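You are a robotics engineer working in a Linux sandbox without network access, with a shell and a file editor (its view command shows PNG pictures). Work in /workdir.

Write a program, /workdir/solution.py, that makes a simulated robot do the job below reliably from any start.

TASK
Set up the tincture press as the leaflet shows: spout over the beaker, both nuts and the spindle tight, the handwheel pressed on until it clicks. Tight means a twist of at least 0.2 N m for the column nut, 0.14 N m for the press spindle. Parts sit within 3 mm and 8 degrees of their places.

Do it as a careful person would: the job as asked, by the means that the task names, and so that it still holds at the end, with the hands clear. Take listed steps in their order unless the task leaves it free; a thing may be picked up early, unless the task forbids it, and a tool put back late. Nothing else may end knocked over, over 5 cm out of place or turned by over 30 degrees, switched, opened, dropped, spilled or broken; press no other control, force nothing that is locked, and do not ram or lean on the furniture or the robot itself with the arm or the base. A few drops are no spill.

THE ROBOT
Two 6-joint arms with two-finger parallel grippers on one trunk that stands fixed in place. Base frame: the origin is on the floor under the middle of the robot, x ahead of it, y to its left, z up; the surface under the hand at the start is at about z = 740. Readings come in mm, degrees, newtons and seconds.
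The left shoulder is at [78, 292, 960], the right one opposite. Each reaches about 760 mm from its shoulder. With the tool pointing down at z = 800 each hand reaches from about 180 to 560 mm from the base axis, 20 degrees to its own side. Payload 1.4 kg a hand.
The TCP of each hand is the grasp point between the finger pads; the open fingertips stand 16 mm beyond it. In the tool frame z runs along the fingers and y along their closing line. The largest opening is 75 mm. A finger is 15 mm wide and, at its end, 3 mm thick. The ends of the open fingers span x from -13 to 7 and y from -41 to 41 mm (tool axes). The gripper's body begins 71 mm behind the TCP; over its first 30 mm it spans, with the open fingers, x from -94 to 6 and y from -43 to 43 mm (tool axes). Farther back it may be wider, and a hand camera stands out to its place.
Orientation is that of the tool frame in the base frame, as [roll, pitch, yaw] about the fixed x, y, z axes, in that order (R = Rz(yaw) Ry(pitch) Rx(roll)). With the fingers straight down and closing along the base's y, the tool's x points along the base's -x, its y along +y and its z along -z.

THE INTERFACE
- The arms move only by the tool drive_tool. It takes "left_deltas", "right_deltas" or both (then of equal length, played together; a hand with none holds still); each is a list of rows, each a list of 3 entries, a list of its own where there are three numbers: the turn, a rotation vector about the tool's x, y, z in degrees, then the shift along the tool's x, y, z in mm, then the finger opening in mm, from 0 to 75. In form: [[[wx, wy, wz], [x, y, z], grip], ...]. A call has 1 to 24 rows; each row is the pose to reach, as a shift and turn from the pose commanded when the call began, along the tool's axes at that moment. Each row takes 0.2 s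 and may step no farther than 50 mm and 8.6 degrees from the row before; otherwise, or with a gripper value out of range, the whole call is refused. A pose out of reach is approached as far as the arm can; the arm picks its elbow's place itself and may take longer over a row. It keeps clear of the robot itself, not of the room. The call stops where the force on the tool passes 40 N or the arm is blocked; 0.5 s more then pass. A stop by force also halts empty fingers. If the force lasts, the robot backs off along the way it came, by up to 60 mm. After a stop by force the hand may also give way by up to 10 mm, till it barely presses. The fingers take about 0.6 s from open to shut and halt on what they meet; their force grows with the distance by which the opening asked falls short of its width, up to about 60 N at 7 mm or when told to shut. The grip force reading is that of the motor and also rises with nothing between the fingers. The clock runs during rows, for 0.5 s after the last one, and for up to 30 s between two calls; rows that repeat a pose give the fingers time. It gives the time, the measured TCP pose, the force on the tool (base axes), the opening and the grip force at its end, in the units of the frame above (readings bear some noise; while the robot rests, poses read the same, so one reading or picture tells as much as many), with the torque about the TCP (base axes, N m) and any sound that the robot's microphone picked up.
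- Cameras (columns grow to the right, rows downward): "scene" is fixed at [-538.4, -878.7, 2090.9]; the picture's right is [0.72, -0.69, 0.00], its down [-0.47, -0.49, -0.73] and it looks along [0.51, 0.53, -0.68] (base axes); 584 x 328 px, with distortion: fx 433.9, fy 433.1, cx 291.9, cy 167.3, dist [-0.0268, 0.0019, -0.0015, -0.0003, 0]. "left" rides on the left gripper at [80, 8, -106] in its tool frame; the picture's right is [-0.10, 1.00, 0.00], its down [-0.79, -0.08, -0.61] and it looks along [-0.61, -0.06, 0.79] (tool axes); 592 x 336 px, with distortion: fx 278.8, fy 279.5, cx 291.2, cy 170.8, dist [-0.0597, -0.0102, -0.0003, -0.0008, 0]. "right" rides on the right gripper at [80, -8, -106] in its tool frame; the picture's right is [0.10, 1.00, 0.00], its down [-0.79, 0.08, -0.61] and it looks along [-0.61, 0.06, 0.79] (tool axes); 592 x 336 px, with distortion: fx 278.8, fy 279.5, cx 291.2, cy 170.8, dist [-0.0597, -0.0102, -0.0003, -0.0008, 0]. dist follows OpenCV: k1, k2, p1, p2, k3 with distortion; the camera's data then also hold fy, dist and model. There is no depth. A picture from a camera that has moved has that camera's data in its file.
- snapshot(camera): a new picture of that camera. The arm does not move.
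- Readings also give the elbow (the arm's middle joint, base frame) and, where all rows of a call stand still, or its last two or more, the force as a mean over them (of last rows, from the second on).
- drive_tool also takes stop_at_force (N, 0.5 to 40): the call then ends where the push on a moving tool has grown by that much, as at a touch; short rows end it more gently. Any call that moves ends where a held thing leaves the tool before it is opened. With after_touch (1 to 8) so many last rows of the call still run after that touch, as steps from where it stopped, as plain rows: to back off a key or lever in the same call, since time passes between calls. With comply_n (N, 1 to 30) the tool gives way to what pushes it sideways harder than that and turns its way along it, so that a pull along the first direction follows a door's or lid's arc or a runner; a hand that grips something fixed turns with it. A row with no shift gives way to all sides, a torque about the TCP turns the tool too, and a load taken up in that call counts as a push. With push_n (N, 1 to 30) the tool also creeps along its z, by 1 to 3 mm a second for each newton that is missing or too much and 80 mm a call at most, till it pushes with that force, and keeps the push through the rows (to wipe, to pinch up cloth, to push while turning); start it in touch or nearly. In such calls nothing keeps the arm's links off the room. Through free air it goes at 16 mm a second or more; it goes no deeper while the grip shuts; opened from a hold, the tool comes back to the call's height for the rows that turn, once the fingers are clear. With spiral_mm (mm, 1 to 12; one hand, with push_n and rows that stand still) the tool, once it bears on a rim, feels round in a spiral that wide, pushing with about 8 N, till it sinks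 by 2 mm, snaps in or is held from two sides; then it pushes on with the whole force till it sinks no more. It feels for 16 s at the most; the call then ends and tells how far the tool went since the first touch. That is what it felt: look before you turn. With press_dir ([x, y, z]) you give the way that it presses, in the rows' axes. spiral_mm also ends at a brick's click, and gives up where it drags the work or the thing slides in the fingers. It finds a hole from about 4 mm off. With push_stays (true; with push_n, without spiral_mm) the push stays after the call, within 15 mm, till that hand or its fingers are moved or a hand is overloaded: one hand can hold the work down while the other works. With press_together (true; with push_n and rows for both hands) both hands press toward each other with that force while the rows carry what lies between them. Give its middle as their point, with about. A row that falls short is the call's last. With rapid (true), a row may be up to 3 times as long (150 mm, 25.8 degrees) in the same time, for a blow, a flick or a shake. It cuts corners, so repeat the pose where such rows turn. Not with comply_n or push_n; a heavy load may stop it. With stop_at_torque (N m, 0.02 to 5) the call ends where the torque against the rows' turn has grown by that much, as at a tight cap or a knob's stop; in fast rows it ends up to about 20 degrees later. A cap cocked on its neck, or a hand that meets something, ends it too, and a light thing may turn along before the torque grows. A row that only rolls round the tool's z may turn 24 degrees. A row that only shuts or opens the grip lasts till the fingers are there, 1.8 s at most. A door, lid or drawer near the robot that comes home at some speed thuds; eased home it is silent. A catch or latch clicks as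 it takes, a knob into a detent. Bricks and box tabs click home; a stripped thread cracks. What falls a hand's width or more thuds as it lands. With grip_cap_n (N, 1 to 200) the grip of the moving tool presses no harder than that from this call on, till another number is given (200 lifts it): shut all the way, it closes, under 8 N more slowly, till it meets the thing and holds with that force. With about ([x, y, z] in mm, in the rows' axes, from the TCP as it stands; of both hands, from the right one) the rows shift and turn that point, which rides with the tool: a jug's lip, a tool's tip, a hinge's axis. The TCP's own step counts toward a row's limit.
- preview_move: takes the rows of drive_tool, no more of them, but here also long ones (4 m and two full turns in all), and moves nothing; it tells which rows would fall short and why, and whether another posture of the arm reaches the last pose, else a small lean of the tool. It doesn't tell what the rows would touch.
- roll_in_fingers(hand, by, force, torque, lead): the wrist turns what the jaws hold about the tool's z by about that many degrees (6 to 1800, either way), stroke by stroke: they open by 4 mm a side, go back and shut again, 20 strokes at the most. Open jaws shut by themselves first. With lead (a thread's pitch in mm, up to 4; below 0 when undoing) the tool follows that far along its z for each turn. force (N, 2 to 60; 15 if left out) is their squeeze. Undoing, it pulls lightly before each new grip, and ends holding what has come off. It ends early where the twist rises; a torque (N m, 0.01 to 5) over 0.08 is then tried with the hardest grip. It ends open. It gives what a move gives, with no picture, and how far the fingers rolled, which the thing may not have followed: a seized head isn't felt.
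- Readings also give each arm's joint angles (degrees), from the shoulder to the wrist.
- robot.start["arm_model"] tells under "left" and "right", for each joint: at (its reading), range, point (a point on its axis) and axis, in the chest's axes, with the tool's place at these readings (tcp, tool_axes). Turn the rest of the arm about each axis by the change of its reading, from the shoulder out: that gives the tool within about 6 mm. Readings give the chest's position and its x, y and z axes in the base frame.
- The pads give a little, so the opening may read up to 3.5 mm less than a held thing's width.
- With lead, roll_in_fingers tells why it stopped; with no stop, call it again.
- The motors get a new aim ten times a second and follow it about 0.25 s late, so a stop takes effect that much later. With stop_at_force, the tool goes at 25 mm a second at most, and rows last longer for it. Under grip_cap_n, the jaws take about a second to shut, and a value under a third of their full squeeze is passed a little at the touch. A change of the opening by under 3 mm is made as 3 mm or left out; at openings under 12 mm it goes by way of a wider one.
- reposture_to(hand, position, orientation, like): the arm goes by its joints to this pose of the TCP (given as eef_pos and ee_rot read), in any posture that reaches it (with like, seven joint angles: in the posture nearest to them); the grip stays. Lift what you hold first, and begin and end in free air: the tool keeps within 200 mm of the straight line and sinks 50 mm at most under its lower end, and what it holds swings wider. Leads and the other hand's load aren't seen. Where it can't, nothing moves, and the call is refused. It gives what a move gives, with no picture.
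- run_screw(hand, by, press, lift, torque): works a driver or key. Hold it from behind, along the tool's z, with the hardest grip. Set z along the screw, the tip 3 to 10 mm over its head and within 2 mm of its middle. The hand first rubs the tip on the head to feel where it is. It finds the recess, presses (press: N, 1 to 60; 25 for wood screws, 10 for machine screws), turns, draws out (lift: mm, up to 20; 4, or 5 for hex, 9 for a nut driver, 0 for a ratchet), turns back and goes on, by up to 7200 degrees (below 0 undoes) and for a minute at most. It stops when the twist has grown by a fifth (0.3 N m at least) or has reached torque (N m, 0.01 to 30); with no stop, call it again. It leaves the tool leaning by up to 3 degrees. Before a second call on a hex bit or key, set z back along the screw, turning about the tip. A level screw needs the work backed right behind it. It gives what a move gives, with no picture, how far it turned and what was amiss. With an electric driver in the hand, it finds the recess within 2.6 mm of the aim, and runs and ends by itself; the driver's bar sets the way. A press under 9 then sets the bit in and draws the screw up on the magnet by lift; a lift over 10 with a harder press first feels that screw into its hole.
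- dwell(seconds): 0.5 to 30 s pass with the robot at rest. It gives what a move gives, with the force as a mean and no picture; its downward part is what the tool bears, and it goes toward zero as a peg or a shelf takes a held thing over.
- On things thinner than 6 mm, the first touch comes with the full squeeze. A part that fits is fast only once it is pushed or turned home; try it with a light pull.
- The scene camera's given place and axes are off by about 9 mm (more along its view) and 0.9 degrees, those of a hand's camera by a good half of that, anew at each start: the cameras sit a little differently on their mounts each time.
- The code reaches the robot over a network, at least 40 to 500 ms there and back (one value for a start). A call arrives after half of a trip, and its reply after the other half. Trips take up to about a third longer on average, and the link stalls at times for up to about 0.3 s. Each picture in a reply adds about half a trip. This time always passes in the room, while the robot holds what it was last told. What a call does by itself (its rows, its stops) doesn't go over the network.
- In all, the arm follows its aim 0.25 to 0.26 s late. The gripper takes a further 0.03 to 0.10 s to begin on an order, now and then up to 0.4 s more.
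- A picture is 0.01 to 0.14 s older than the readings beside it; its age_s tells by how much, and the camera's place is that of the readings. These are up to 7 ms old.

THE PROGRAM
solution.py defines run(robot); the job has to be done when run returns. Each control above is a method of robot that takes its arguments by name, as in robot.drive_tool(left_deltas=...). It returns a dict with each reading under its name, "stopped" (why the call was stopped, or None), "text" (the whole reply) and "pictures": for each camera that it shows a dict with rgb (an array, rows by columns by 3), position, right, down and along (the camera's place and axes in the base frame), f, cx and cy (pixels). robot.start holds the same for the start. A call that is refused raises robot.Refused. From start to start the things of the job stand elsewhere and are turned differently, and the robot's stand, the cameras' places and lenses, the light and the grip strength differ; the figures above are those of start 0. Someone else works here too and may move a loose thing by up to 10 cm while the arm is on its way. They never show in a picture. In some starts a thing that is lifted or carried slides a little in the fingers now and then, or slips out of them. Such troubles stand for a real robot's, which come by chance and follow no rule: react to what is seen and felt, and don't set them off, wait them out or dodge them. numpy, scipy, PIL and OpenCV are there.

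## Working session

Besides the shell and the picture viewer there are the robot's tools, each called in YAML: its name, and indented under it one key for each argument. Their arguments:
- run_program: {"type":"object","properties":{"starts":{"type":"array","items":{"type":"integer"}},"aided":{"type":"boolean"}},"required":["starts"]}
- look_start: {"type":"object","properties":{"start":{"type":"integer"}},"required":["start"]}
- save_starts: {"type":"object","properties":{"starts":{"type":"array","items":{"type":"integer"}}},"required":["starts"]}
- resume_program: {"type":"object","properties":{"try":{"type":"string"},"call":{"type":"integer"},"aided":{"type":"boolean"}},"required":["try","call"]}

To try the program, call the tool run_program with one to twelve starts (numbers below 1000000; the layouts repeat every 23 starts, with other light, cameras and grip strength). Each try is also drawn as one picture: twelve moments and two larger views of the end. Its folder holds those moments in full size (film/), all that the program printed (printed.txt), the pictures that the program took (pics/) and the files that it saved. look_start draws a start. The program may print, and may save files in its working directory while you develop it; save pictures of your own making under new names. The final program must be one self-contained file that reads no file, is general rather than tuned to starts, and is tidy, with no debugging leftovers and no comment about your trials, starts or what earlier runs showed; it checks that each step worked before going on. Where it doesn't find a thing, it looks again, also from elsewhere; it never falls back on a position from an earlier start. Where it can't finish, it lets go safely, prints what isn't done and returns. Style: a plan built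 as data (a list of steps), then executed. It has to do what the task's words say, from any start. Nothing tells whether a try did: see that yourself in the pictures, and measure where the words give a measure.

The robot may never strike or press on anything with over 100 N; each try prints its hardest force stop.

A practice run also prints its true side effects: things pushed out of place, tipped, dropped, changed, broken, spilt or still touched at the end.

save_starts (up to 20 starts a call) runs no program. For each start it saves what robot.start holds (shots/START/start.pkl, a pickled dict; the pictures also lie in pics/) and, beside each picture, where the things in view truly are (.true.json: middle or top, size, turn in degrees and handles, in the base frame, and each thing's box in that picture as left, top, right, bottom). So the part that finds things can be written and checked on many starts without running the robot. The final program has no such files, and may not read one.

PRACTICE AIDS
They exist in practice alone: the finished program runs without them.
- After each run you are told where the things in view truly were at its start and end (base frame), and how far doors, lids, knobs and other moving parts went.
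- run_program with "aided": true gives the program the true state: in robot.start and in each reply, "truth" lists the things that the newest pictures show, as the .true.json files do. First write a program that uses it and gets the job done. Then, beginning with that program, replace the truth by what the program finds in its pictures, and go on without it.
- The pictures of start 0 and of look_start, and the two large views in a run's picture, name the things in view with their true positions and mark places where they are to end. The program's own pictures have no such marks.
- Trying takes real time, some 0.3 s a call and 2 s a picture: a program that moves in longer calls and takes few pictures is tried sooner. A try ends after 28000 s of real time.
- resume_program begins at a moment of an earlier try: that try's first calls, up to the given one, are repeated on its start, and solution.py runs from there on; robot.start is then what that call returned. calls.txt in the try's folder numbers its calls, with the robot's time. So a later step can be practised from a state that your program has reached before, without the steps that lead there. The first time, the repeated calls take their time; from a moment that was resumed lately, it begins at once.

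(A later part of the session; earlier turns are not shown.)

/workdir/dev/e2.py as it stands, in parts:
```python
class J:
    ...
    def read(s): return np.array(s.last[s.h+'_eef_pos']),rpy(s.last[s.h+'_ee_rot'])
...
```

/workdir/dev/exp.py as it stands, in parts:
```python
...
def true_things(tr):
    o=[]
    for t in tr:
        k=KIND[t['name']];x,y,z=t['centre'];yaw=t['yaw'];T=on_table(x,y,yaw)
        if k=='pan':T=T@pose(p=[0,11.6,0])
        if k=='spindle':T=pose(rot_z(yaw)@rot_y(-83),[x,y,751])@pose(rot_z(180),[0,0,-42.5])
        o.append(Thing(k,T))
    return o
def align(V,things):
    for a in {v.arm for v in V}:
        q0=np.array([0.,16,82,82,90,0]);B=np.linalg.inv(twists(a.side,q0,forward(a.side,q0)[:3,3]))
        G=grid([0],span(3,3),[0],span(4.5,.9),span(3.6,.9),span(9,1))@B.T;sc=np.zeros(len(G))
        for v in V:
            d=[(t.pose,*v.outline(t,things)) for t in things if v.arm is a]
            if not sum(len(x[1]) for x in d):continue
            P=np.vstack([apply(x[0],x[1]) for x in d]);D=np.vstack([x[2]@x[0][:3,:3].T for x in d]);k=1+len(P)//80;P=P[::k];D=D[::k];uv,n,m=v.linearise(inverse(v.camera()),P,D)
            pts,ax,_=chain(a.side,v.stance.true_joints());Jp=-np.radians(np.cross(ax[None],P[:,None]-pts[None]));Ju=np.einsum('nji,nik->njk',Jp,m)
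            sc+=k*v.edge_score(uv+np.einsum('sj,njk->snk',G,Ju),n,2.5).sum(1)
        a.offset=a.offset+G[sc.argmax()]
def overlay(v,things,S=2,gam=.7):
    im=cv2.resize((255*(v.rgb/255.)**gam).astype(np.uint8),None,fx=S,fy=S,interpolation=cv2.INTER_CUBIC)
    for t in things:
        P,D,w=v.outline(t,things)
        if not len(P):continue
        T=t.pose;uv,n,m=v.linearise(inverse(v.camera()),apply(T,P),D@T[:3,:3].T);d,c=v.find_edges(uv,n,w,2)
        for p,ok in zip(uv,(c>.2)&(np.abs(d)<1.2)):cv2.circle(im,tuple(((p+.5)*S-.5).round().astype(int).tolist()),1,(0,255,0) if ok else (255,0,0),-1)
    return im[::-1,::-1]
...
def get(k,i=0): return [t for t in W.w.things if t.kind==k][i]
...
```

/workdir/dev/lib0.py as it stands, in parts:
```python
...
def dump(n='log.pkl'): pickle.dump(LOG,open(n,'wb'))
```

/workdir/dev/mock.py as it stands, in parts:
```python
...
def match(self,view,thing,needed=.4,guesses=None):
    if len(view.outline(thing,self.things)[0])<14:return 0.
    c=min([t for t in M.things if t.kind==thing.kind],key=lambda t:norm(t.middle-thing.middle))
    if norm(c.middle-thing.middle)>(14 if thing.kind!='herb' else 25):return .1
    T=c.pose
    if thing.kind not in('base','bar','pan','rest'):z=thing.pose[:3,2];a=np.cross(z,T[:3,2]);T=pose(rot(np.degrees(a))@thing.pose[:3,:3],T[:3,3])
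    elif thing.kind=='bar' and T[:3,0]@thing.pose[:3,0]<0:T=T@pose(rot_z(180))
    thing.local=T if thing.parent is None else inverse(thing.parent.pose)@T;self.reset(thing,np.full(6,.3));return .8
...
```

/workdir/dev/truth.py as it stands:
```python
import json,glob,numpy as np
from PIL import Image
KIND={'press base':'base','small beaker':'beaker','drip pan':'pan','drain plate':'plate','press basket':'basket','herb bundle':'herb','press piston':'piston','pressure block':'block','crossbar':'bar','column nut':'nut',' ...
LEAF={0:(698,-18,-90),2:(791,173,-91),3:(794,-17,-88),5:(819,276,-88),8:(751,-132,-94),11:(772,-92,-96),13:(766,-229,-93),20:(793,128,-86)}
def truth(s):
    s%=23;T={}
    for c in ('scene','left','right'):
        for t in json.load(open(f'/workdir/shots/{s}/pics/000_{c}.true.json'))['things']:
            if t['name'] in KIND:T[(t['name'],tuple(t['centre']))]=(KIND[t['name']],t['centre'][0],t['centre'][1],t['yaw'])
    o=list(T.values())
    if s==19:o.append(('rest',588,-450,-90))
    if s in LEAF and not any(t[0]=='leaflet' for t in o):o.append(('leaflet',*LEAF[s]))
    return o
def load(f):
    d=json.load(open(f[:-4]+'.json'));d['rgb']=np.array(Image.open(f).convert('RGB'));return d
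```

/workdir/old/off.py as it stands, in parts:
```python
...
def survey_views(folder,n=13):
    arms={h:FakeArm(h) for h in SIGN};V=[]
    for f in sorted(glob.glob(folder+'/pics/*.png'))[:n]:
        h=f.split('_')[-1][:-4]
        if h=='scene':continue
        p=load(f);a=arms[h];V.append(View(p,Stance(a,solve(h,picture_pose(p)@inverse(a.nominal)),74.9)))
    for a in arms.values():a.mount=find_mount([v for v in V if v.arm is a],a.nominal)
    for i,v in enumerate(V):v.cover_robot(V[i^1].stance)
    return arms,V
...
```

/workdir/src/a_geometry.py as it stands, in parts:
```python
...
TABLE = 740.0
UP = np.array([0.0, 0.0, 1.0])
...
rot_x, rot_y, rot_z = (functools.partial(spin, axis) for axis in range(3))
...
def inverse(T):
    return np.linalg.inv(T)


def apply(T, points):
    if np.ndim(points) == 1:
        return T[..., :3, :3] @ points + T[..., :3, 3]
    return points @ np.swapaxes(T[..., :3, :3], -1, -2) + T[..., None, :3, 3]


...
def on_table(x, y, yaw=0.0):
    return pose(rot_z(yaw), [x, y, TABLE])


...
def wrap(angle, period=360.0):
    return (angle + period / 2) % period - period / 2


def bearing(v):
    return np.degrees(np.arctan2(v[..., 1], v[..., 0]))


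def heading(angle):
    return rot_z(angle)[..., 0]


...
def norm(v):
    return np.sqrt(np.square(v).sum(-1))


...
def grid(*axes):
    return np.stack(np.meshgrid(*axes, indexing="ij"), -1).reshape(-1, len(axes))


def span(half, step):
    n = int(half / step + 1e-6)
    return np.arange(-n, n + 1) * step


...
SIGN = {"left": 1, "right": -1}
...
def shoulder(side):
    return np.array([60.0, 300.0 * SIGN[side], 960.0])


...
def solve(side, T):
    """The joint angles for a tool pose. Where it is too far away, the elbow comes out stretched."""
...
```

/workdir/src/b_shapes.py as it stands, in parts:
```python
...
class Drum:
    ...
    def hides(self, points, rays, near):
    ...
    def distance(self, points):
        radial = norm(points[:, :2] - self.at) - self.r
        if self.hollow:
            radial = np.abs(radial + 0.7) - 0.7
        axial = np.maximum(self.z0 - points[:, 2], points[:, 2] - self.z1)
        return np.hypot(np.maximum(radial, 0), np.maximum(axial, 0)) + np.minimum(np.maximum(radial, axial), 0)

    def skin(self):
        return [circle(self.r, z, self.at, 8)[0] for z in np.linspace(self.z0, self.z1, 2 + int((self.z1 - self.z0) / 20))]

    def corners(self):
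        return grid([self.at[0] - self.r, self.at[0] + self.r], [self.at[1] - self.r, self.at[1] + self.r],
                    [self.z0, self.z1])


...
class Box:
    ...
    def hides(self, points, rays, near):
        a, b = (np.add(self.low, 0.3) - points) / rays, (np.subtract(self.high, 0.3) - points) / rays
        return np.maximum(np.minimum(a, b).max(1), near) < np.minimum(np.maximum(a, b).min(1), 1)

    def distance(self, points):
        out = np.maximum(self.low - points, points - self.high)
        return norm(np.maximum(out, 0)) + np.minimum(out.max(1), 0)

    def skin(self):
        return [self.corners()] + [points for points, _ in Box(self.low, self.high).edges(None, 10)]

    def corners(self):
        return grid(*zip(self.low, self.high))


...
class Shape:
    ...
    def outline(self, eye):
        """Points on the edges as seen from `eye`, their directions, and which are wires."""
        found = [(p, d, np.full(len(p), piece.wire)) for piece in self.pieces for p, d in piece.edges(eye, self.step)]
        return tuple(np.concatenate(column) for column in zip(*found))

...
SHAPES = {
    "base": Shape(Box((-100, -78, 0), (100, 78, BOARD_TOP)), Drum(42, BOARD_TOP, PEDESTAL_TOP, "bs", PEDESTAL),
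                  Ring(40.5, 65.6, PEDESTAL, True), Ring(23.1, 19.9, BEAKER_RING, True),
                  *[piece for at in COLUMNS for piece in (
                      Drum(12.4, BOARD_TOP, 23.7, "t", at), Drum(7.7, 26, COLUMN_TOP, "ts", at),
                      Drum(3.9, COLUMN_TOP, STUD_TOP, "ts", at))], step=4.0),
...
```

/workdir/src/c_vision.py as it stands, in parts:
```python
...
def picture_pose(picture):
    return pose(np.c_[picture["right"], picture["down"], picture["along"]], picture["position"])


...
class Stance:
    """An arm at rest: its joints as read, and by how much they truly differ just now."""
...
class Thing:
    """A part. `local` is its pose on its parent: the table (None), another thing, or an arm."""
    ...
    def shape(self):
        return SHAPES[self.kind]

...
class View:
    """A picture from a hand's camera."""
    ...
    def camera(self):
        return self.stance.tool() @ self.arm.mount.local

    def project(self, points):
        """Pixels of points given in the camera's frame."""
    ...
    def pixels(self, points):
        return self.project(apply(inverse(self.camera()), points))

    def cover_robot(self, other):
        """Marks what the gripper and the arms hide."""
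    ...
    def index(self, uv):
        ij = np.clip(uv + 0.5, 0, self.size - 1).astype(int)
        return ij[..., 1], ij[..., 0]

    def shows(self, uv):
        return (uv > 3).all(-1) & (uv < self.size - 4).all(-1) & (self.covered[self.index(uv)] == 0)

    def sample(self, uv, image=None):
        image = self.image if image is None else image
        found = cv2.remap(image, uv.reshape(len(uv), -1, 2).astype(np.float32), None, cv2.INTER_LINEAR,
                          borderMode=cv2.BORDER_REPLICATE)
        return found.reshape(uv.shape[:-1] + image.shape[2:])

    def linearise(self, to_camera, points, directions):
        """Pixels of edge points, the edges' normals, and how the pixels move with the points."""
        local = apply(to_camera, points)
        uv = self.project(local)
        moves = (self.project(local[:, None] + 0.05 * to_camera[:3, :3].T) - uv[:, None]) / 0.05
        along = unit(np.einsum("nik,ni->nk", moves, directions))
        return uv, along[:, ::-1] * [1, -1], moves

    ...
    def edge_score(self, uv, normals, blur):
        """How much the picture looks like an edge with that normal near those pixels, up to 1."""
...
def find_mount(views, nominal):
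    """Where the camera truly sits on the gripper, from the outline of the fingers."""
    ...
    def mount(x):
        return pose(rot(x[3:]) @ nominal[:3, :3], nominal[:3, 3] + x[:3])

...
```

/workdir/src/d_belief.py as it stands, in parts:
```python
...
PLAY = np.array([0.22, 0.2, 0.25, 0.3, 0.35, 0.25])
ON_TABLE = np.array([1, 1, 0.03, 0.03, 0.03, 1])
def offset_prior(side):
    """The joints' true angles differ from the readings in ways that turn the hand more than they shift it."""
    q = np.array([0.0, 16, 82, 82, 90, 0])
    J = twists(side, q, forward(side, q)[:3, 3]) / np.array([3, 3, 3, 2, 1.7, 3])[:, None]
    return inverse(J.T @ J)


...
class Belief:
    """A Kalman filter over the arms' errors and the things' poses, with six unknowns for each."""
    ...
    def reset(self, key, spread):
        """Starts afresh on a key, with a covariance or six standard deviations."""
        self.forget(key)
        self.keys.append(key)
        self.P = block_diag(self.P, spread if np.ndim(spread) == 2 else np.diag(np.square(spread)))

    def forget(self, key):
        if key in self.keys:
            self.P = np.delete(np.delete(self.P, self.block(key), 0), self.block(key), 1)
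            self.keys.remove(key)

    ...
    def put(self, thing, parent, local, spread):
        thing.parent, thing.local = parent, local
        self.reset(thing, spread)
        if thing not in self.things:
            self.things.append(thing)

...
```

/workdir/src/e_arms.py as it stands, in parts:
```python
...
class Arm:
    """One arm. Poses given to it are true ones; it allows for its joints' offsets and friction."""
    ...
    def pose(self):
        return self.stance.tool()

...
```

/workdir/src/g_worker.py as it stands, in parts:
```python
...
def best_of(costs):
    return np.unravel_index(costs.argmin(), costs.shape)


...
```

View /workdir/tmp/a.png

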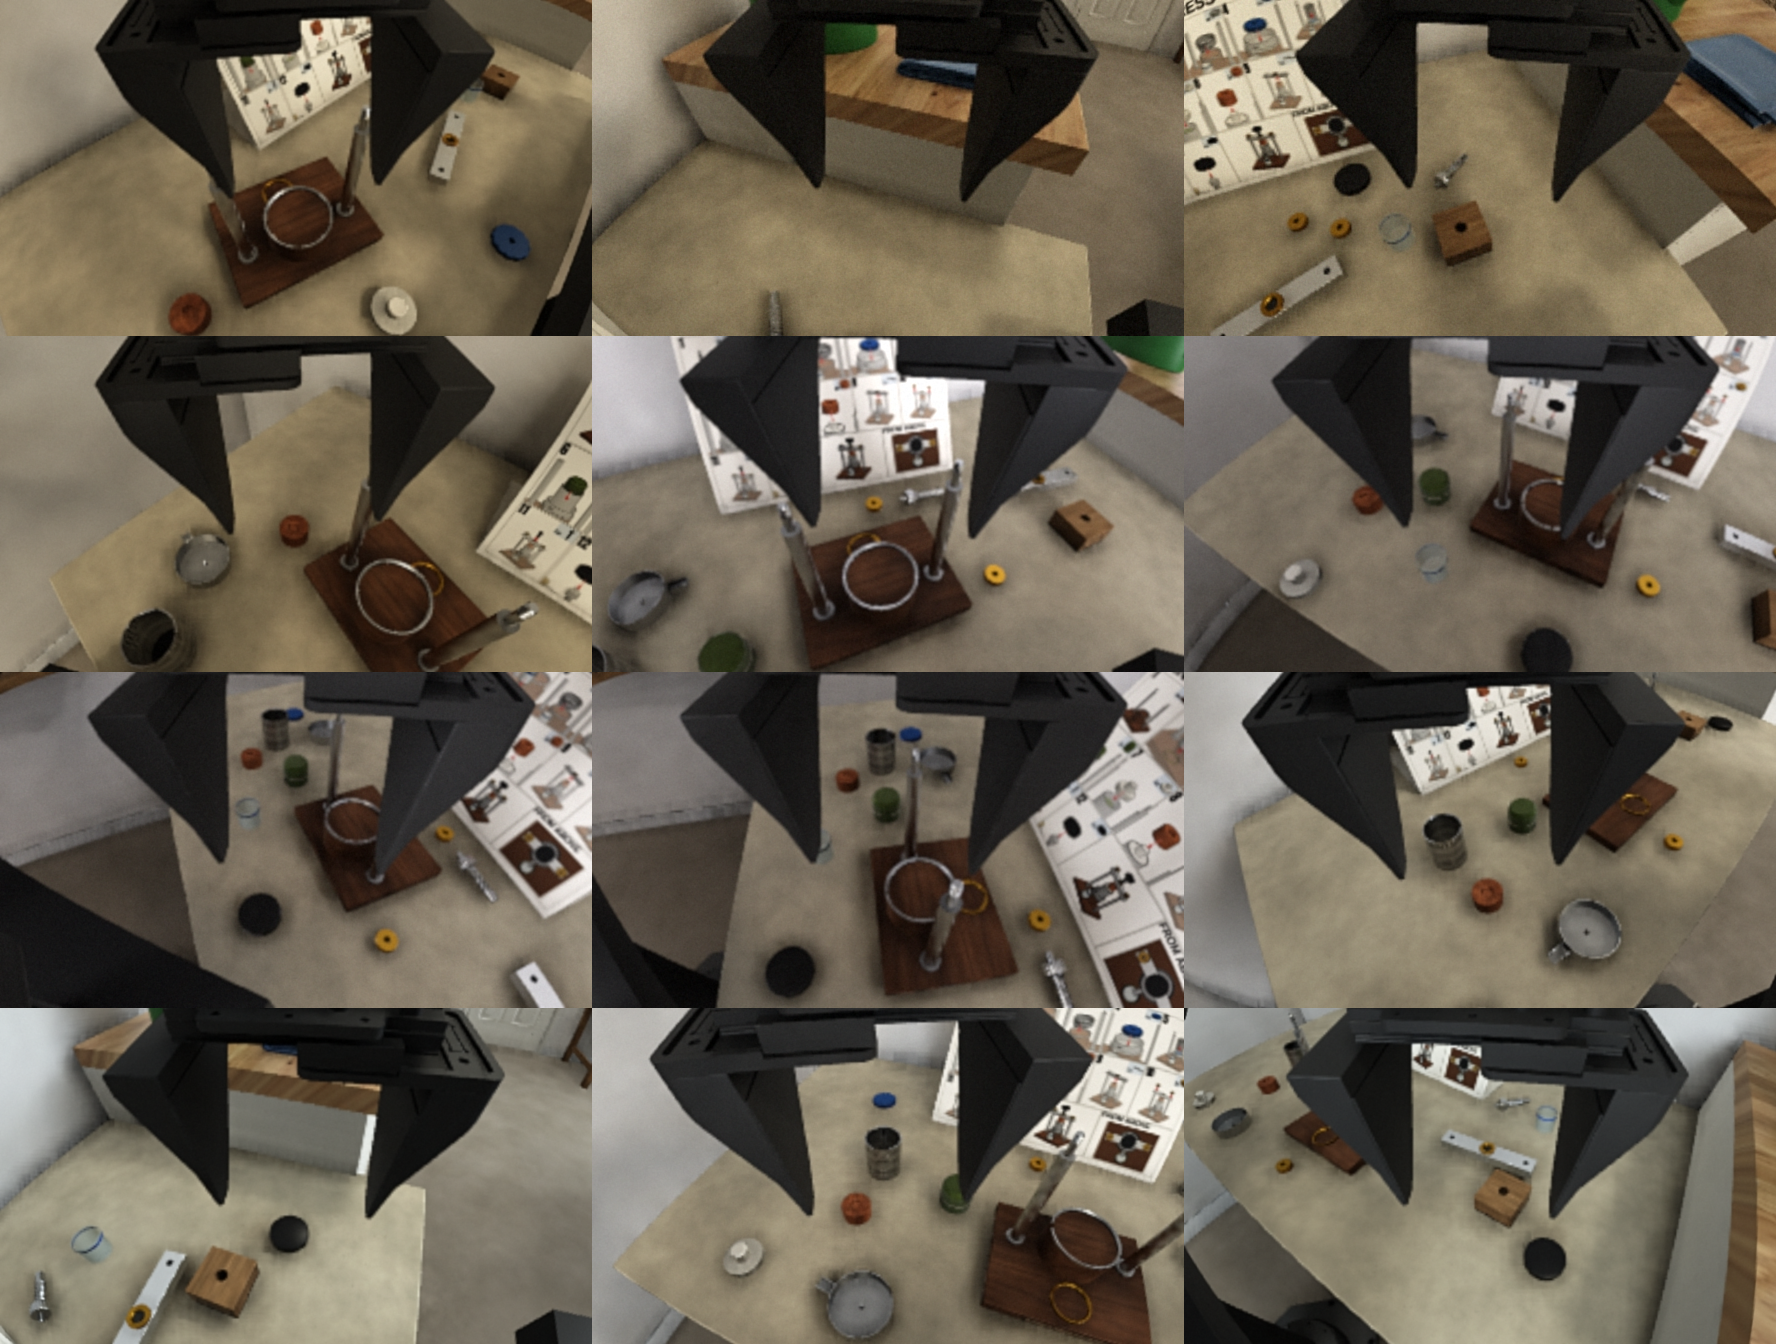

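```bash
cd /workdir && cat > dev/sv.py <<'E'
# stored surveys: survey(start) -> belief, arms, views (unaligned, mounts calibrated)
from off import *
import types,os
RUNS={0:'017',1:'012',2:'010',3:'010',5:'010',6:'017',7:'017',8:'017',11:'010',12:'014',13:'017',14:'017',15:'010',17:'011',18:'010',19:'010',20:'012',21:'014',23:'017'}
for d in sorted(glob.glob('/workdir/runs/0[2-9]*_start*')+glob.glob('/workdir/runs/01[89]_start*')):
    if len(glob.glob(d+'/pics/*.png'))>=11:RUNS.setdefault(int(d.split('start')[1]),d.split('/')[-1][:3])
def survey(s):
    fs=[f for f in sorted(glob.glob(f'/workdir/runs/{RUNS[s]}_start{s}/pics/*.png'),key=lambda f:int(f.split('/')[-1].split('_')[0])) if '000_' not in f]
    fs=[fs[i] for i in (0,1,2,3,4,5,8,9)] if RUNS[s]=='010' else fs[:8]
    B=Belief();st=pickle.load(open('/workdir/shots/0/start.pkl','rb'));arms=[Arm(types.SimpleNamespace(start=st),h,B) for h in SIGN];arms[0].other,arms[1].other=arms[::-1];V=[]
    for a in arms:B.forget(a.stance)
    for i,f in enumerate(fs):
        p=load(f);a=arms[i%2];assert a.side in f;a.stance=Stance(a,solve(a.side,picture_pose(p)@inverse(a.nominal)),75.);B.reset(a.stance,PLAY);V.append(View(p,a.stance))
    for i,v in enumerate(V):v.cover_robot(V[i^1].stance)
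    c=f'/workdir/tmp/mount{s}.pkl'
    if not os.path.exists(c):pickle.dump([find_mount([v for v in V if v.arm is a],a.nominal) for a in arms],open(c,'wb'))
    for a,m in zip(arms,pickle.load(open(c,'rb'))):a.mount.local=m
    for i,v in enumerate(V):v.cover_robot(V[i^1].stance)
    return B,arms,V
def aligned(s):
    B,arms,V=survey(s);c=f'/workdir/tmp/al{s}.pkl'
    for t in true_things(s):B.put(t,None,t.local,1*ON_TABLE)
    if not os.path.exists(c):
        src=open('/workdir/dev/exp.py').read();exec(src[src.index('def align'):src.index('def overlay')],globals());align(V,B.things)
        for a in arms:B.reset(a,.1*offset_prior(a.side))
        for rep in range(2):
            for t in sorted(B.things,key=lambda t:-t.shape.radius):t.support=max([B.match(v,t,.5) for v in V])
        pickle.dump(([(a.offset,a.mount.local) for a in arms],[v.stance.play for v in V],[t.local for t in B.things]),open(c,'wb'))
    A,P,T=pickle.load(open(c,'rb'))
    for a,x in zip(arms,A):a.offset,a.mount.local=x
    for v,x in zip(V,P):v.stance.play=x
    for t,x in zip(B.things,T):t.local=x
    return B,arms,V
E
cat > tmp/col.py <<'E'
import sys;sys.path.insert(0,'dev')
from sv import *
def tones(v):
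    L=np.log(v.image+8);g=np.c_[grid(np.arange(240.,640,12),span(480,12)),np.full(34*81,TABLE)];p=apply(inverse(v.camera()),g);uv=v.project(p);ok=v.shows(uv)&(p[:,2]>50)
    F=L@np.array([[1/3,1,.5],[1/3,-1,.5],[1/3,0,-1]],np.float32);m=np.median(F[v.index(uv[ok])],0);return F-m,m,(F-m)[v.index(uv[ok])]
D={}
for s in RUNS:
    B,arms,V=aligned(s);ms=[]
    for v in V:
        F,m,tb=tones(v);ms.append(m);eye=v.camera()[:3,3];D.setdefault('table',[]).append(tb[::8])
        for t in B.things:
            S=t.shape;g=S.middle+grid(span(1,.1),span(1,.1),[0])*(S.high-S.low)/2;g[:,2]=dict(base=18,bar=18,pan=10,plate=9,piston=12,wheel=16).get(t.kind,S.height*.6)
            g=g[S.hides(apply(inverse(t.pose),eye),g+1e-3)|(S.distance(g)<.5)] if t.kind not in('beaker','pan','basket') else g[norm(g[:,:2])<S.high[0]*.8]
            if t.kind=='spindle':g=np.outer(np.arange(5,72,3.),UP)
            X=apply(t.pose,g);p=apply(inverse(v.camera()),X);uv=v.project(p);ok=v.shows(uv)&(p[:,2]>50)
            for o in B.things:
                if o is not t:ok&=~o.shape.hides(apply(inverse(o.pose),eye),apply(inverse(o.pose),X))
            if ok.mean()>.7:D.setdefault(t.kind,[]).append(F[v.index(uv[ok])])
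    print(s,arms[0].offset.round(1),arms[1].offset.round(1),np.mean(ms[::2],0),np.mean(ms[1::2],0))
for k,x in D.items():
    med=np.array([np.median(y,0) for y in x]);a=np.vstack(x);print(k,len(x),'med',np.median(med,0),'sd of med',med.std(0),'pix 10/90',np.percentile(a,10,0),np.percentile(a,90,0))
E
time python tmp/col.py | sed 's/  */ /g'
```

```text
0 [ 0.1 0.4 -0.7 1. 0.6 -2. ] [-0.7 0. -0.5 0.6 -1.5 -0.3] [nan nan nan] [4.77 0.11 0.34]
1 [ 0.7 -0. -0. 0.1 1.3 -4. ] [ 0. 0.8 -1.2 1.2 0.7 0.3] [nan nan nan] [4.75 0.08 0.18]
2 [ 0.2 2. -2.5 2.7 0.3 -1.6] [ 0.5 -0.3 0.6 -0.9 2. 3.1] [nan nan nan] [4.8 0.06 0.2 ]
3 [-0.7 -3.3 3.4 -3.7 -3.5 -7.9] [ 0.7 1. -1.5 1.3 2.1 -0.5] [nan nan nan] [5. 0.12 0.31]
5 [-0.5 -0.1 -0.7 0.8 -0.4 -1.3] [-1.3 5.9 -7.3 7.4 -0.8 2.4] [nan nan nan] [4.73 0.08 0.12]
6 [ 0.3 -1.1 1.3 -1.2 0.4 -1.7] [ 1.8 2.5 -3. 3.6 3.4 0.3] [nan nan nan] [nan nan nan]
7 [-1. 2.7 -3.3 3.9 -2.4 -5.1] [-0.3 0.6 -0.6 0.3 -0.8 -1.6] [nan nan nan] [nan nan nan]
8 [-1.2 1.9 -2.4 2.5 -0.9 3. ] [ 0. 1.8 -2.1 2.1 -0.8 0.8] [nan nan nan] [nan nan nan]
11 [-0.5 -0.5 0.5 -0.4 -0.3 -0.9] [-1.3 0.2 -0.3 0.2 -2.8 -1.8] [nan nan nan] [4.8 0.04 0.16]
12 [-0.1 0.1 -0. 0. -0.3 -1.5] [ 0.5 -1.9 1.8 -2.3 1.2 0.9] [nan nan nan] [nan nan nan]
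13 [-1.3 -1.5 1.7 -1.8 -1.8 0.6] [-0.7 -0.6 0.8 -0.8 -2.2 1.1] [nan nan nan] [nan nan nan]
14 [ 0.1 1.7 -2.1 2.3 -0.1 -3.4] [ 0.3 0.3 -0.8 0.9 1.2 2.8] [nan nan nan] [4.76 0.04 0.17]
15 [ 0.2 2. -2.4 2.6 0.6 -3.6] [ 0.7 1.1 -1.4 1.4 2.1 0.3] [nan nan nan] [4.86 0.04 0.2 ]
17 [ 0.2 -0.7 0.4 0. 0.5 -2. ] [ 0.9 3.5 -4.5 4.6 2.1 -1.8] [nan nan nan] [nan nan nan]
18 [ 1.1 -2.1 2.2 -2.4 2.3 3. ] [-0.9 -0.3 0. -0.3 -1.3 1.1] [nan nan nan] [4.89 0.04 0.19]
19 [ 0.1 3.5 -4.5 4.9 0.4 0.2] [ 0.2 1.9 -2.4 2.5 0.2 1.4] [nan nan nan] [4.87 0.06 0.24]
20 [-0.5 0.2 -0.7 0.8 -0.4 -2.1] [ 1.3 -2.1 2.2 -2.5 2.4 1.5] [nan nan nan] [nan nan nan]
21 [-0.5 -1.5 1.4 -1.8 -0.5 -1.3] [ 0.8 -0.7 0.5 -0.8 1.7 -0.4] [nan nan nan] [nan nan nan]
23 [ 0.5 0.4 -1.2 1.8 0.8 -1.3] [-1. -0.3 0.3 -0.5 -1.5 -0.1] [nan nan nan] [nan nan nan]
table 152 med [nan nan nan] sd of med [nan nan nan] pix 10/90 [-0.86 -0.02 -0.05] [0.18 0.12 0.16]
beaker 62 med [-0.03 -0.11 -0.15] sd of med [0.14 0.03 0.06] pix 10/90 [-0.38 -0.15 -0.28] [ 0.14 -0.06 -0.08]
pan 64 med [-0.18 -0.06 -0.18] sd of med [0.21 0.01 0.03] pix 10/90 [-0.58 -0.08 -0.21] [ 0.08 -0.03 -0.11]
plate 68 med [-0.69 -0.58 -0.99] sd of med [0.14 0.06 0.07] pix 10/90 [-0.93 -0.65 -1.06] [-0.35 -0.18 -0.45]
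herb 49 med [-0.98 -0.19 0.3 ] sd of med [0.18 0.01 0.06] pix 10/90 [-1.44 -0.23 0.1 ] [-0.66 -0.11 0.42]
piston 57 med [ 0.16 -0.04 -0.11] sd of med [0.09 0.01 0.01] pix 10/90 [-0.09 -0.06 -0.14] [ 0.39 -0.03 -0.08]
block 54 med [-0.81 0.51 0.51] sd of med [0.12 0.02 0.03] pix 10/90 [-1.37 0.38 0.36] [-0.57 0.56 0.6 ]
bar 50 med [ 0.3 -0.06 -0.18] sd of med [0.18 0.01 0.03] pix 10/90 [-0.3 -0.08 -0.21] [0.5 0.12 0.28]
rest 57 med [nan nan nan] sd of med [nan nan nan] pix 10/90 [nan nan nan] [nan nan nan]
nut 124 med [nan nan nan] sd of med [nan nan nan] pix 10/90 [nan nan nan] [nan nan nan]
spindle 55 med [nan nan nan] sd of med [nan nan nan] pix 10/90 [nan nan nan] [nan nan nan]
wheel 68 med [nan nan nan] sd of med [nan nan nan] pix 10/90 [nan nan nan] [nan nan nan]
base 48 med [-1. 0.33 0.3 ] sd of med [0.1 0.03 0.05] pix 10/90 [-1.47 0.06 0.01] [-0.46 0.38 0.41]
basket 49 med [-0.8 -0.01 -0.02] sd of med [0.28 0.01 0.03] pix 10/90 [-1.32 -0.05 -0.11] [-0.45 0.02 0.03]
numpy/_core/fromnumeric.py:3860: RuntimeWarning: Mean of empty slice.
  return _methods._mean(a, axis=axis, dtype=dtype,
numpy/_core/_methods.py:136: RuntimeWarning: invalid value encountered in divide
  ret = um.true_divide(

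real	1m1.609s
user	1m31.727s
sys	0m1.997s
```

```bash
cd /workdir && python - <<'E'
s=open('tmp/col.py').read()
s=s.replace("m=np.median(F[v.index(uv[ok])],0);return F-m,m,(F-m)[v.index(uv[ok])]","return F,F[v.index(uv[ok])]")
s=s.replace("B,arms,V=aligned(s);ms=[]","B,arms,V=aligned(s);ms=[];ref={a:np.median(np.vstack([tones(v)[1] for v in V if v.arm is a]),0) for a in arms}")
s=s.replace("F,m,tb=tones(v);ms.append(m);eye=v.camera()[:3,3];D.setdefault('table',[]).append(tb[::8])","F=tones(v)[0]-ref[v.arm];eye=v.camera()[:3,3]")
s=s.replace("            if ok.mean()>.7:D.setdefault(t.kind,[]).append(F[v.index(uv[ok])])","""            if ok.mean()>.7:
                D.setdefault(t.kind,[]).append(F[v.index(uv[ok])]);X=t.middle*[1,1,0]+TABLE*UP+(S.radius+12)*heading(np.arange(0,360,20.));uv=v.pixels(X);ok=v.shows(uv)
                if t.kind!='base' and ok.any():D.setdefault('around',[]).append(F[v.index(uv[ok])])""")
s=s.replace("    print(s,arms[0].offset.round(1),arms[1].offset.round(1),np.mean(ms[::2],0),np.mean(ms[1::2],0))\n","")
s=s.replace("for k,x in D.items():","for k,x in [(k,D[k]) for k in 'around rest nut spindle wheel basket piston beaker pan'.split()]:")
open('tmp/col.py','w').write(s)
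E
python tmp/col.py | sed 's/  */ /g'
```

```text
around 757 med [0.01 0. 0. ] sd of med [0.14 0.01 0.01] pix 10/90 [-0.3 -0.02 -0.02] [0.18 0.02 0.03]
rest 57 med [-0.41 0.22 0.35] sd of med [0.14 0.01 0.01] pix 10/90 [-1.17 0.19 0.29] [-0.22 0.27 0.42]
nut 124 med [-0.44 0.24 0.98] sd of med [0.21 0.02 0.09] pix 10/90 [-1.02 0.16 0.49] [-0.15 0.31 1.21]
spindle 55 med [-0.09 -0.06 -0.17] sd of med [0.21 0.01 0.03] pix 10/90 [-0.51 -0.08 -0.2 ] [ 0.22 -0.03 -0.1 ]
wheel 68 med [-1.36 -0.04 -0.15] sd of med [0.23 0.02 0.04] pix 10/90 [-1.61 -0.08 -0.2 ] [-0.56 0. -0.02]
basket 49 med [-0.81 -0.01 -0.02] sd of med [0.28 0.01 0.03] pix 10/90 [-1.33 -0.05 -0.11] [-0.46 0.02 0.03]
piston 57 med [ 0.17 -0.04 -0.11] sd of med [0.12 0.01 0.01] pix 10/90 [-0.09 -0.06 -0.14] [ 0.4 -0.03 -0.08]
beaker 62 med [-0. -0.11 -0.16] sd of med [0.15 0.03 0.06] pix 10/90 [-0.38 -0.15 -0.28] [ 0.14 -0.06 -0.08]
pan 64 med [-0.19 -0.07 -0.18] sd of med [0.22 0.01 0.03] pix 10/90 [-0.61 -0.08 -0.2 ] [ 0.08 -0.03 -0.11]
```

```bash
cd /workdir && cp -r src old/src_ctx3 && cat > src/dd_finding.py <<'E'


# ---------------------------------------------------------------- finding the parts

# Brightness, red against green and yellow against blue, as logarithms and compared with the table.
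TONES = {"block": (-0.8, 0.51, 0.51), "plate": (-0.7, -0.58, -0.99), "herb": (-1.0, -0.19, 0.3),
         "wheel": (-1.35, -0.04, -0.15), "rest": (-0.5, 0.22, 0.35), "base": (-1.0, 0.33, 0.3),
         "bar": (0.25, -0.06, -0.18), "pan": (-0.2, -0.06, -0.18), "basket": (-0.85, -0.01, -0.02),
         "nut": (-0.45, 0.24, 0.95), "piston": (0.15, -0.04, -0.11), "spindle": (-0.1, -0.06, -0.16),
         "beaker": (-0.05, -0.1, -0.15)}
YAWS = {"base": span(85, 10), "bar": span(87, 6), "rest": span(40, 15), "spindle": span(175, 10)}
CELL = 4.0
CELLS = grid(np.arange(130, 860, CELL), span(860, CELL)).reshape(-1, len(span(860, CELL)), 2)


def lying(kind, x, y, yaw=0.0):
    """The pose of a part that lies on the table by itself."""
    flat = pose(rot_y(-83), [42, 0, 6.5]) if kind == "spindle" else pose()
    return on_table(x, y, yaw) @ flat


def tones_of(view):
    return np.log(view.image + 8) @ np.array([[1 / 3, 1, 0.5], [1 / 3, -1, 0.5], [1 / 3, 0, -1]], np.float32)


def from_above(view, image, height):
    """The picture laid over the table's cells as if all in it were at one height, and which cells it shows."""
    points = apply(inverse(view.camera()), np.dstack([CELLS, np.full(CELLS.shape[:2], TABLE + height)]))
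    uv = view.project(points)
    return view.sample(uv, image), view.shows(uv) & (points[..., 2] > 40) & (norm(points) < 900)


def table_tone(views):
    """The commonest tone where the table is bound to be."""
    middle = (np.abs(CELLS[..., 0] - 430) < 190) & (np.abs(CELLS[..., 1]) < 450)
    return np.median(np.vstack([tones[shown & middle] for tones, shown in (
        from_above(view, tones_of(view), 0) for view in views)]), 0)


@functools.lru_cache(maxsize=None)
def footprint(kind, yaw):
    """Masks of the cells that a part covers, and of those just around it."""
    steps = span(SHAPES[kind].solids[0].corners().max() + 48, CELL)
    body = np.zeros((len(steps), len(steps)), np.uint8)
    for solid in SHAPES[kind].solids[:3 if kind == "spindle" else 1]:
        points = apply(lying(kind, 0, 0, yaw), np.vstack(solid.skin()))[:, 1::-1]
        cv2.fillConvexPoly(body, cv2.convexHull((16 * (0.85 * points - steps[0]) / CELL).astype(np.int32)), 1, shift=4)
    apart = CELL * cv2.distanceTransform(1 - body, cv2.DIST_L2, 3) - 0.15 * SHAPES[kind].high[1]
    return [(mask / mask.sum()).astype(np.float32) for mask in (body, (apart > 5) & (apart < 18))]


def edge_fit(view, thing):
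    """How well a thing's outline meets edges near by, and the pixel of its middle if it is shifted there."""
    points, directions, _ = view.outline(thing)
    if len(points) < 14:
        return 0.0, None
    T, every = thing.pose, 1 + len(points) // 150
    uv, normals, _ = view.linearise(inverse(view.camera()), apply(T, points[::every]), directions[::every] @ T[:3, :3].T)
    shifts = grid(span(7, 1), span(7, 1))
    scores = view.edge_score(uv + shifts[:, None], normals, 2.0 if thing.shape.radius > 80 else 1.0).mean(1)
    return scores.max(), view.pixels(thing.middle) + shifts[scores.argmax()]


@dataclass(eq=False)
class Sighting:
    view: View
    thing: Thing
    colour: float
    edges: float = 0.0
    pixel: np.ndarray = None

    @property
    def score(self):
        return self.colour * min(self.edges / 0.4, 1.3) ** 2


def sightings(view, kind, allowed):
    """The places among the allowed cells where a picture seems to show a kind of part."""
    height = 11 if kind == "spindle" else 0.6 * SHAPES[kind].solids[0].corners()[:, 2].max()
    tones, shown = from_above(view, tones_of(view), height)
    if not (shown & allowed).any():
        return []
    tones, tone = tones - view.arm.table_tone, np.array(TONES[kind], np.float32)
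    alike = np.exp(-0.5 * np.square((tones - tone) / ([0.45, 0.035, 0.045] + np.abs(tone) * [0, 0.2, 0.22])).sum(-1))
    bare = np.exp(-0.5 * np.square(tones / [0.7, 0.045, 0.06]).sum(-1))
    yaws, maps = YAWS.get(kind, [0.0]), []
    for yaw in yaws:
        shares = [cv2.filter2D((image * shown).astype(np.float32), -1, mask) for mask in footprint(kind, yaw)
                  for image in (np.maximum(alike - bare, 0) if len(maps) % 2 == 0 and mask is footprint(kind, yaw)[0] else bare, 1)]
        maps += [shares[0] / np.maximum(shares[1], 0.7) * shares[2] / np.maximum(shares[3], 0.6), None]
    maps = np.array(maps[::2])
    best, found = maps.max(0) * allowed, []
    while len(found) < 4 and best.max() > 0.06:
        cell = best_of(-best)
        yaw = yaws[maps[(slice(None), *cell)].argmax()]
        tried = [Thing(kind, lying(kind, *CELLS[cell], yaw + turn)) for turn in (
            (0, 180, -4, 176, 4, 184) if kind in ("base", "spindle") else (0,))]
        (edges, pixel), thing = max(((edge_fit(view, thing), thing) for thing in tried), key=lambda fit: fit[0][0])
        found.append(Sighting(view, thing, best[cell], edges, pixel))
        best[norm(CELLS - CELLS[cell]) < 15 + thing.shape.radius] = 0
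    return [sighting for sighting in found if sighting.pixel is not None]
E
python - <<'E'
s=open('/workdir/src/dd_finding.py').read()
a=s.index("    yaws, maps = YAWS");b=s.index("    best, found = maps")
s=s[:a]+'''    yaws = YAWS.get(kind, [0.0])

    def share(image, mask):
        seen, part = (cv2.filter2D(layer.astype(np.float32), -1, mask) for layer in (shown, image * shown))
        return part / np.maximum(seen, 0.7)

    maps = np.array([share(np.maximum(alike - bare, 0), body) * share(bare, around)
                     for body, around in (footprint(kind, yaw) for yaw in yaws)])
'''+s[b:]
open('/workdir/src/dd_finding.py','w').write(s)
E
cat > tmp/det.py <<'E'
import sys;sys.path.insert(0,'dev')
from sv import *
cv2.setNumThreads(1);R={}
for s in list(RUNS)[int(sys.argv[1])::2]:
    B,arms,V=survey(s);T=true_things(s);t0=time.process_time()
    for a in arms:a.table_tone=table_tone([v for v in V if v.arm is a])
    allowed=np.min([norm(CELLS-shoulder(h)[:2]) for h in SIGN],0)<780
    for k in TONES:
        for i,v in enumerate(V):
            for x in sightings(v,k,allowed):
                t=min(T,key=lambda t:norm(t.middle-x.thing.middle)[()]-(25 if t.kind==k else 0));d=norm(t.middle-x.thing.middle)
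                R.setdefault(k,[]).append((s,i,t.kind if d<65 else '-',T.index(t),d,x.colour,x.edges,x.score,wrap(bearing(x.thing.pose[:3,2 if k=='spindle' else 0])-bearing(t.pose[:3,2 if k=='spindle' else 0]))))
    print(s,round(time.process_time()-t0,1),end='; ')
pickle.dump(R,open(f'tmp/det{sys.argv[1]}.pkl','wb'))
E
cat > tmp/det2.py <<'E'
import pickle,numpy as np
np.set_printoptions(precision=2,suppress=True,linewidth=200)
R=[pickle.load(open(f'tmp/det{i}.pkl','rb')) for i in (0,1)]
for k in R[0]:
    r=R[0][k]+R[1][k];ok=[x for x in r if x[2]==k];no=sorted([x for x in r if x[2]!=k],key=lambda x:-x[7]);best={}
    for x in ok:best[x[0],x[3]]=max(best.get((x[0],x[3]),0),x[7])
    a=np.array([x[4:] for x in ok]);print(k,len(best),'n',len(ok),'d,col,edge',np.median(a,0)[:3],'dmax',a[:,0].max().round(),'worst',[(s[0],round(float(v),2)) for s,v in sorted(best.items(),key=lambda x:x[1])[:3]],'false',[(x[0],x[2],*np.round(x[5:8],2).tolist()) for x in no[:3]],'yawbad',(abs(a[:,4])>25).mean().round(2) if k in('base','spindle') else '')
E
export OPENBLAS_NUM_THREADS=1; python tmp/det.py 0 & python tmp/det.py 1; wait; echo; python tmp/det2.py
```

```text
Traceback (most recent call last):
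  File "/workdir/tmp/det.py", line 6, in <module>
    for a in arms:a.table_tone=table_tone([v for v in V if v.arm is a])
                               ^^^^^^^^^^
NameError: name 'table_tone' is not defined
Traceback (most recent call last):
  File "/workdir/tmp/det.py", line 6, in <module>
    for a in arms:a.table_tone=table_tone([v for v in V if v.arm is a])
                               ^^^^^^^^^^
NameError: name 'table_tone' is not defined
Traceback (most recent call last):
  File "/workdir/tmp/det2.py", line 3, in <module>
    R=[pickle.load(open(f'tmp/det{i}.pkl','rb')) for i in (0,1)]
                   ~~~~^^^^^^^^^^^^^^^^^^^^^^^^
FileNotFoundError: [Errno 2] No such file or directory: 'tmp/det0.pkl'
```

```bash
cd /workdir && mv src/g_worker.py src/h_worker.py && mv src/dd_finding.py src/g_finding.py; export OPENBLAS_NUM_THREADS=1; python tmp/det.py 0 & python tmp/det.py 1; wait; echo; python tmp/det2.py
```

```text
1 13.7; 3 14.0; 6 13.8; 8 14.2; 12 14.1; 14 13.5; 17 14.3; 19 13.8; 21 14.1; 0 14.1; 2 14.4; 5 14.2; 7 14.3; 11 14.1; 13 13.6; 15 14.4; 18 14.3; 20 13.8; 23 14.1; 
block 19 n 62 d,col,edge [18.57  0.53  0.52] dmax 57.0 worst [(6, 0.64), (1, 0.92), (2, 0.93)] false [(20, 'beaker', 0.47999998927116394, 0.49000000953674316, 0.7200000286102295), (5, '-', 0.3499999940395355, 0.4099999964237213, 0.36000001430511475), (18, '-', 0.2199999988079071, 0.4399999976158142, 0.25999999046325684)] yawbad 
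plate 19 n 71 d,col,edge [20.1   0.65  0.55] dmax 63.0 worst [(0, 0.53), (7, 0.65), (18, 0.77)] false [(8, '-', 0.47999998927116394, 0.44999998807907104, 0.6000000238418579), (20, 'piston', 0.3799999952316284, 0.47999998927116394, 0.5400000214576721), (5, 'beaker', 0.1599999964237213, 0.36000001430511475, 0.11999999731779099)] yawbad 
herb 19 n 65 d,col,edge [19.1   0.41  0.47] dmax 64.0 worst [(23, 0.46), (8, 0.56), (21, 0.58)] false [(21, '-', 0.10999999940395355, 0.36000001430511475, 0.09000000357627869), (3, 'basket', 0.10000000149011612, 0.2800000011920929, 0.05000000074505806), (21, '-', 0.07999999821186066, 0.3100000023841858, 0.03999999910593033)] yawbad 
wheel 19 n 68 d,col,edge [18.83  0.52  0.59] dmax 64.0 worst [(3, 0.78), (17, 0.83), (20, 0.88)] false [(1, '-', 0.4399999976158142, 0.5, 0.699999988079071), (20, 'basket', 0.38999998569488525, 0.5199999809265137, 0.6600000262260437), (18, 'basket', 0.5299999713897705, 0.4399999976158142, 0.6499999761581421)] yawbad 
rest 19 n 103 d,col,edge [27.86  0.37  0.27] dmax 64.0 worst [(7, 0.09), (17, 0.85), (0, 0.86)] false [(2, '-', 0.20999999344348907, 0.36000001430511475, 0.17000000178813934), (18, '-', 0.20000000298023224, 0.3400000035762787, 0.15000000596046448), (8, '-', 0.11999999731779099, 0.4399999976158142, 0.14000000059604645)] yawbad 
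base 19 n 69 d,col,edge [34.    0.32  0.22] dmax 62.0 worst [(14, 0.1), (7, 0.11), (19, 0.13)] false [(0, '-', 0.25999999046325684, 0.3199999928474426, 0.1599999964237213), (23, '-', 0.27000001072883606, 0.23999999463558197, 0.10000000149011612), (15, '-', 0.11999999731779099, 0.27000001072883606, 0.05999999865889549)] yawbad 0.55
bar 19 n 64 d,col,edge [24.61  0.5   0.33] dmax 62.0 worst [(15, 0.12), (8, 0.17), (6, 0.2)] false [(17, '-', 0.5299999713897705, 0.3199999928474426, 0.3400000035762787), (11, '-', 0.4300000071525574, 0.30000001192092896, 0.25), (3, '-', 0.4300000071525574, 0.28999999165534973, 0.23000000417232513)] yawbad 
pan 19 n 64 d,col,edge [24.76  0.57  0.36] dmax 63.0 worst [(6, 0.32), (3, 0.34), (7, 0.43)] false [(5, '-', 0.3100000023841858, 0.2800000011920929, 0.15000000596046448), (1, '-', 0.25, 0.30000001192092896, 0.14000000059604645), (2, '-', 0.5, 0.20999999344348907, 0.14000000059604645)] yawbad 
basket 19 n 62 d,col,edge [31.66  0.17  0.25] dmax 61.0 worst [(23, 0.05), (20, 0.05), (5, 0.06)] false [(11, '-', 0.11999999731779099, 0.44999998807907104, 0.15000000596046448), (8, '-', 0.07999999821186066, 0.47999998927116394, 0.10999999940395355), (13, '-', 0.23000000417232513, 0.25999999046325684, 0.10000000149011612)] yawbad 
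nut 38 n 127 d,col,edge [19.42  0.51  0.49] dmax 57.0 worst [(1, 0.33), (11, 0.5), (13, 0.6)] false [(3, '-', 0.47999998927116394, 0.4699999988079071, 0.6700000166893005), (18, '-', 0.4000000059604645, 0.4099999964237213, 0.41999998688697815), (0, 'bar', 0.2199999988079071, 0.5099999904632568, 0.36000001430511475)] yawbad 
piston 19 n 54 d,col,edge [14.59  0.68  0.49] dmax 63.0 worst [(11, 0.59), (13, 0.67), (12, 0.74)] false [(7, '-', 0.28999999165534973, 0.36000001430511475, 0.23000000417232513), (15, 'bar', 0.5299999713897705, 0.23999999463558197, 0.1899999976158142), (17, '-', 0.47999998927116394, 0.25, 0.1899999976158142)] yawbad 
spindle 19 n 60 d,col,edge [16.4   0.45  0.29] dmax 56.0 worst [(20, 0.17), (17, 0.19), (1, 0.2)] false [(21, '-', 0.4399999976158142, 0.4099999964237213, 0.44999998807907104), (6, '-', 0.28999999165534973, 0.46000000834465027, 0.3799999952316284), (1, '-', 0.5299999713897705, 0.3400000035762787, 0.3799999952316284)] yawbad 0.1
beaker 19 n 82 d,col,edge [24.79  0.46  0.32] dmax 62.0 worst [(3, 0.27), (7, 0.28), (14, 0.32)] false [(14, '-', 0.5199999809265137, 0.3499999940395355, 0.4000000059604645), (15, 'nut', 0.36000001430511475, 0.4000000059604645, 0.3700000047683716), (8, '-', 0.5600000023841858, 0.30000001192092896, 0.3100000023841858)] yawbad 
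```

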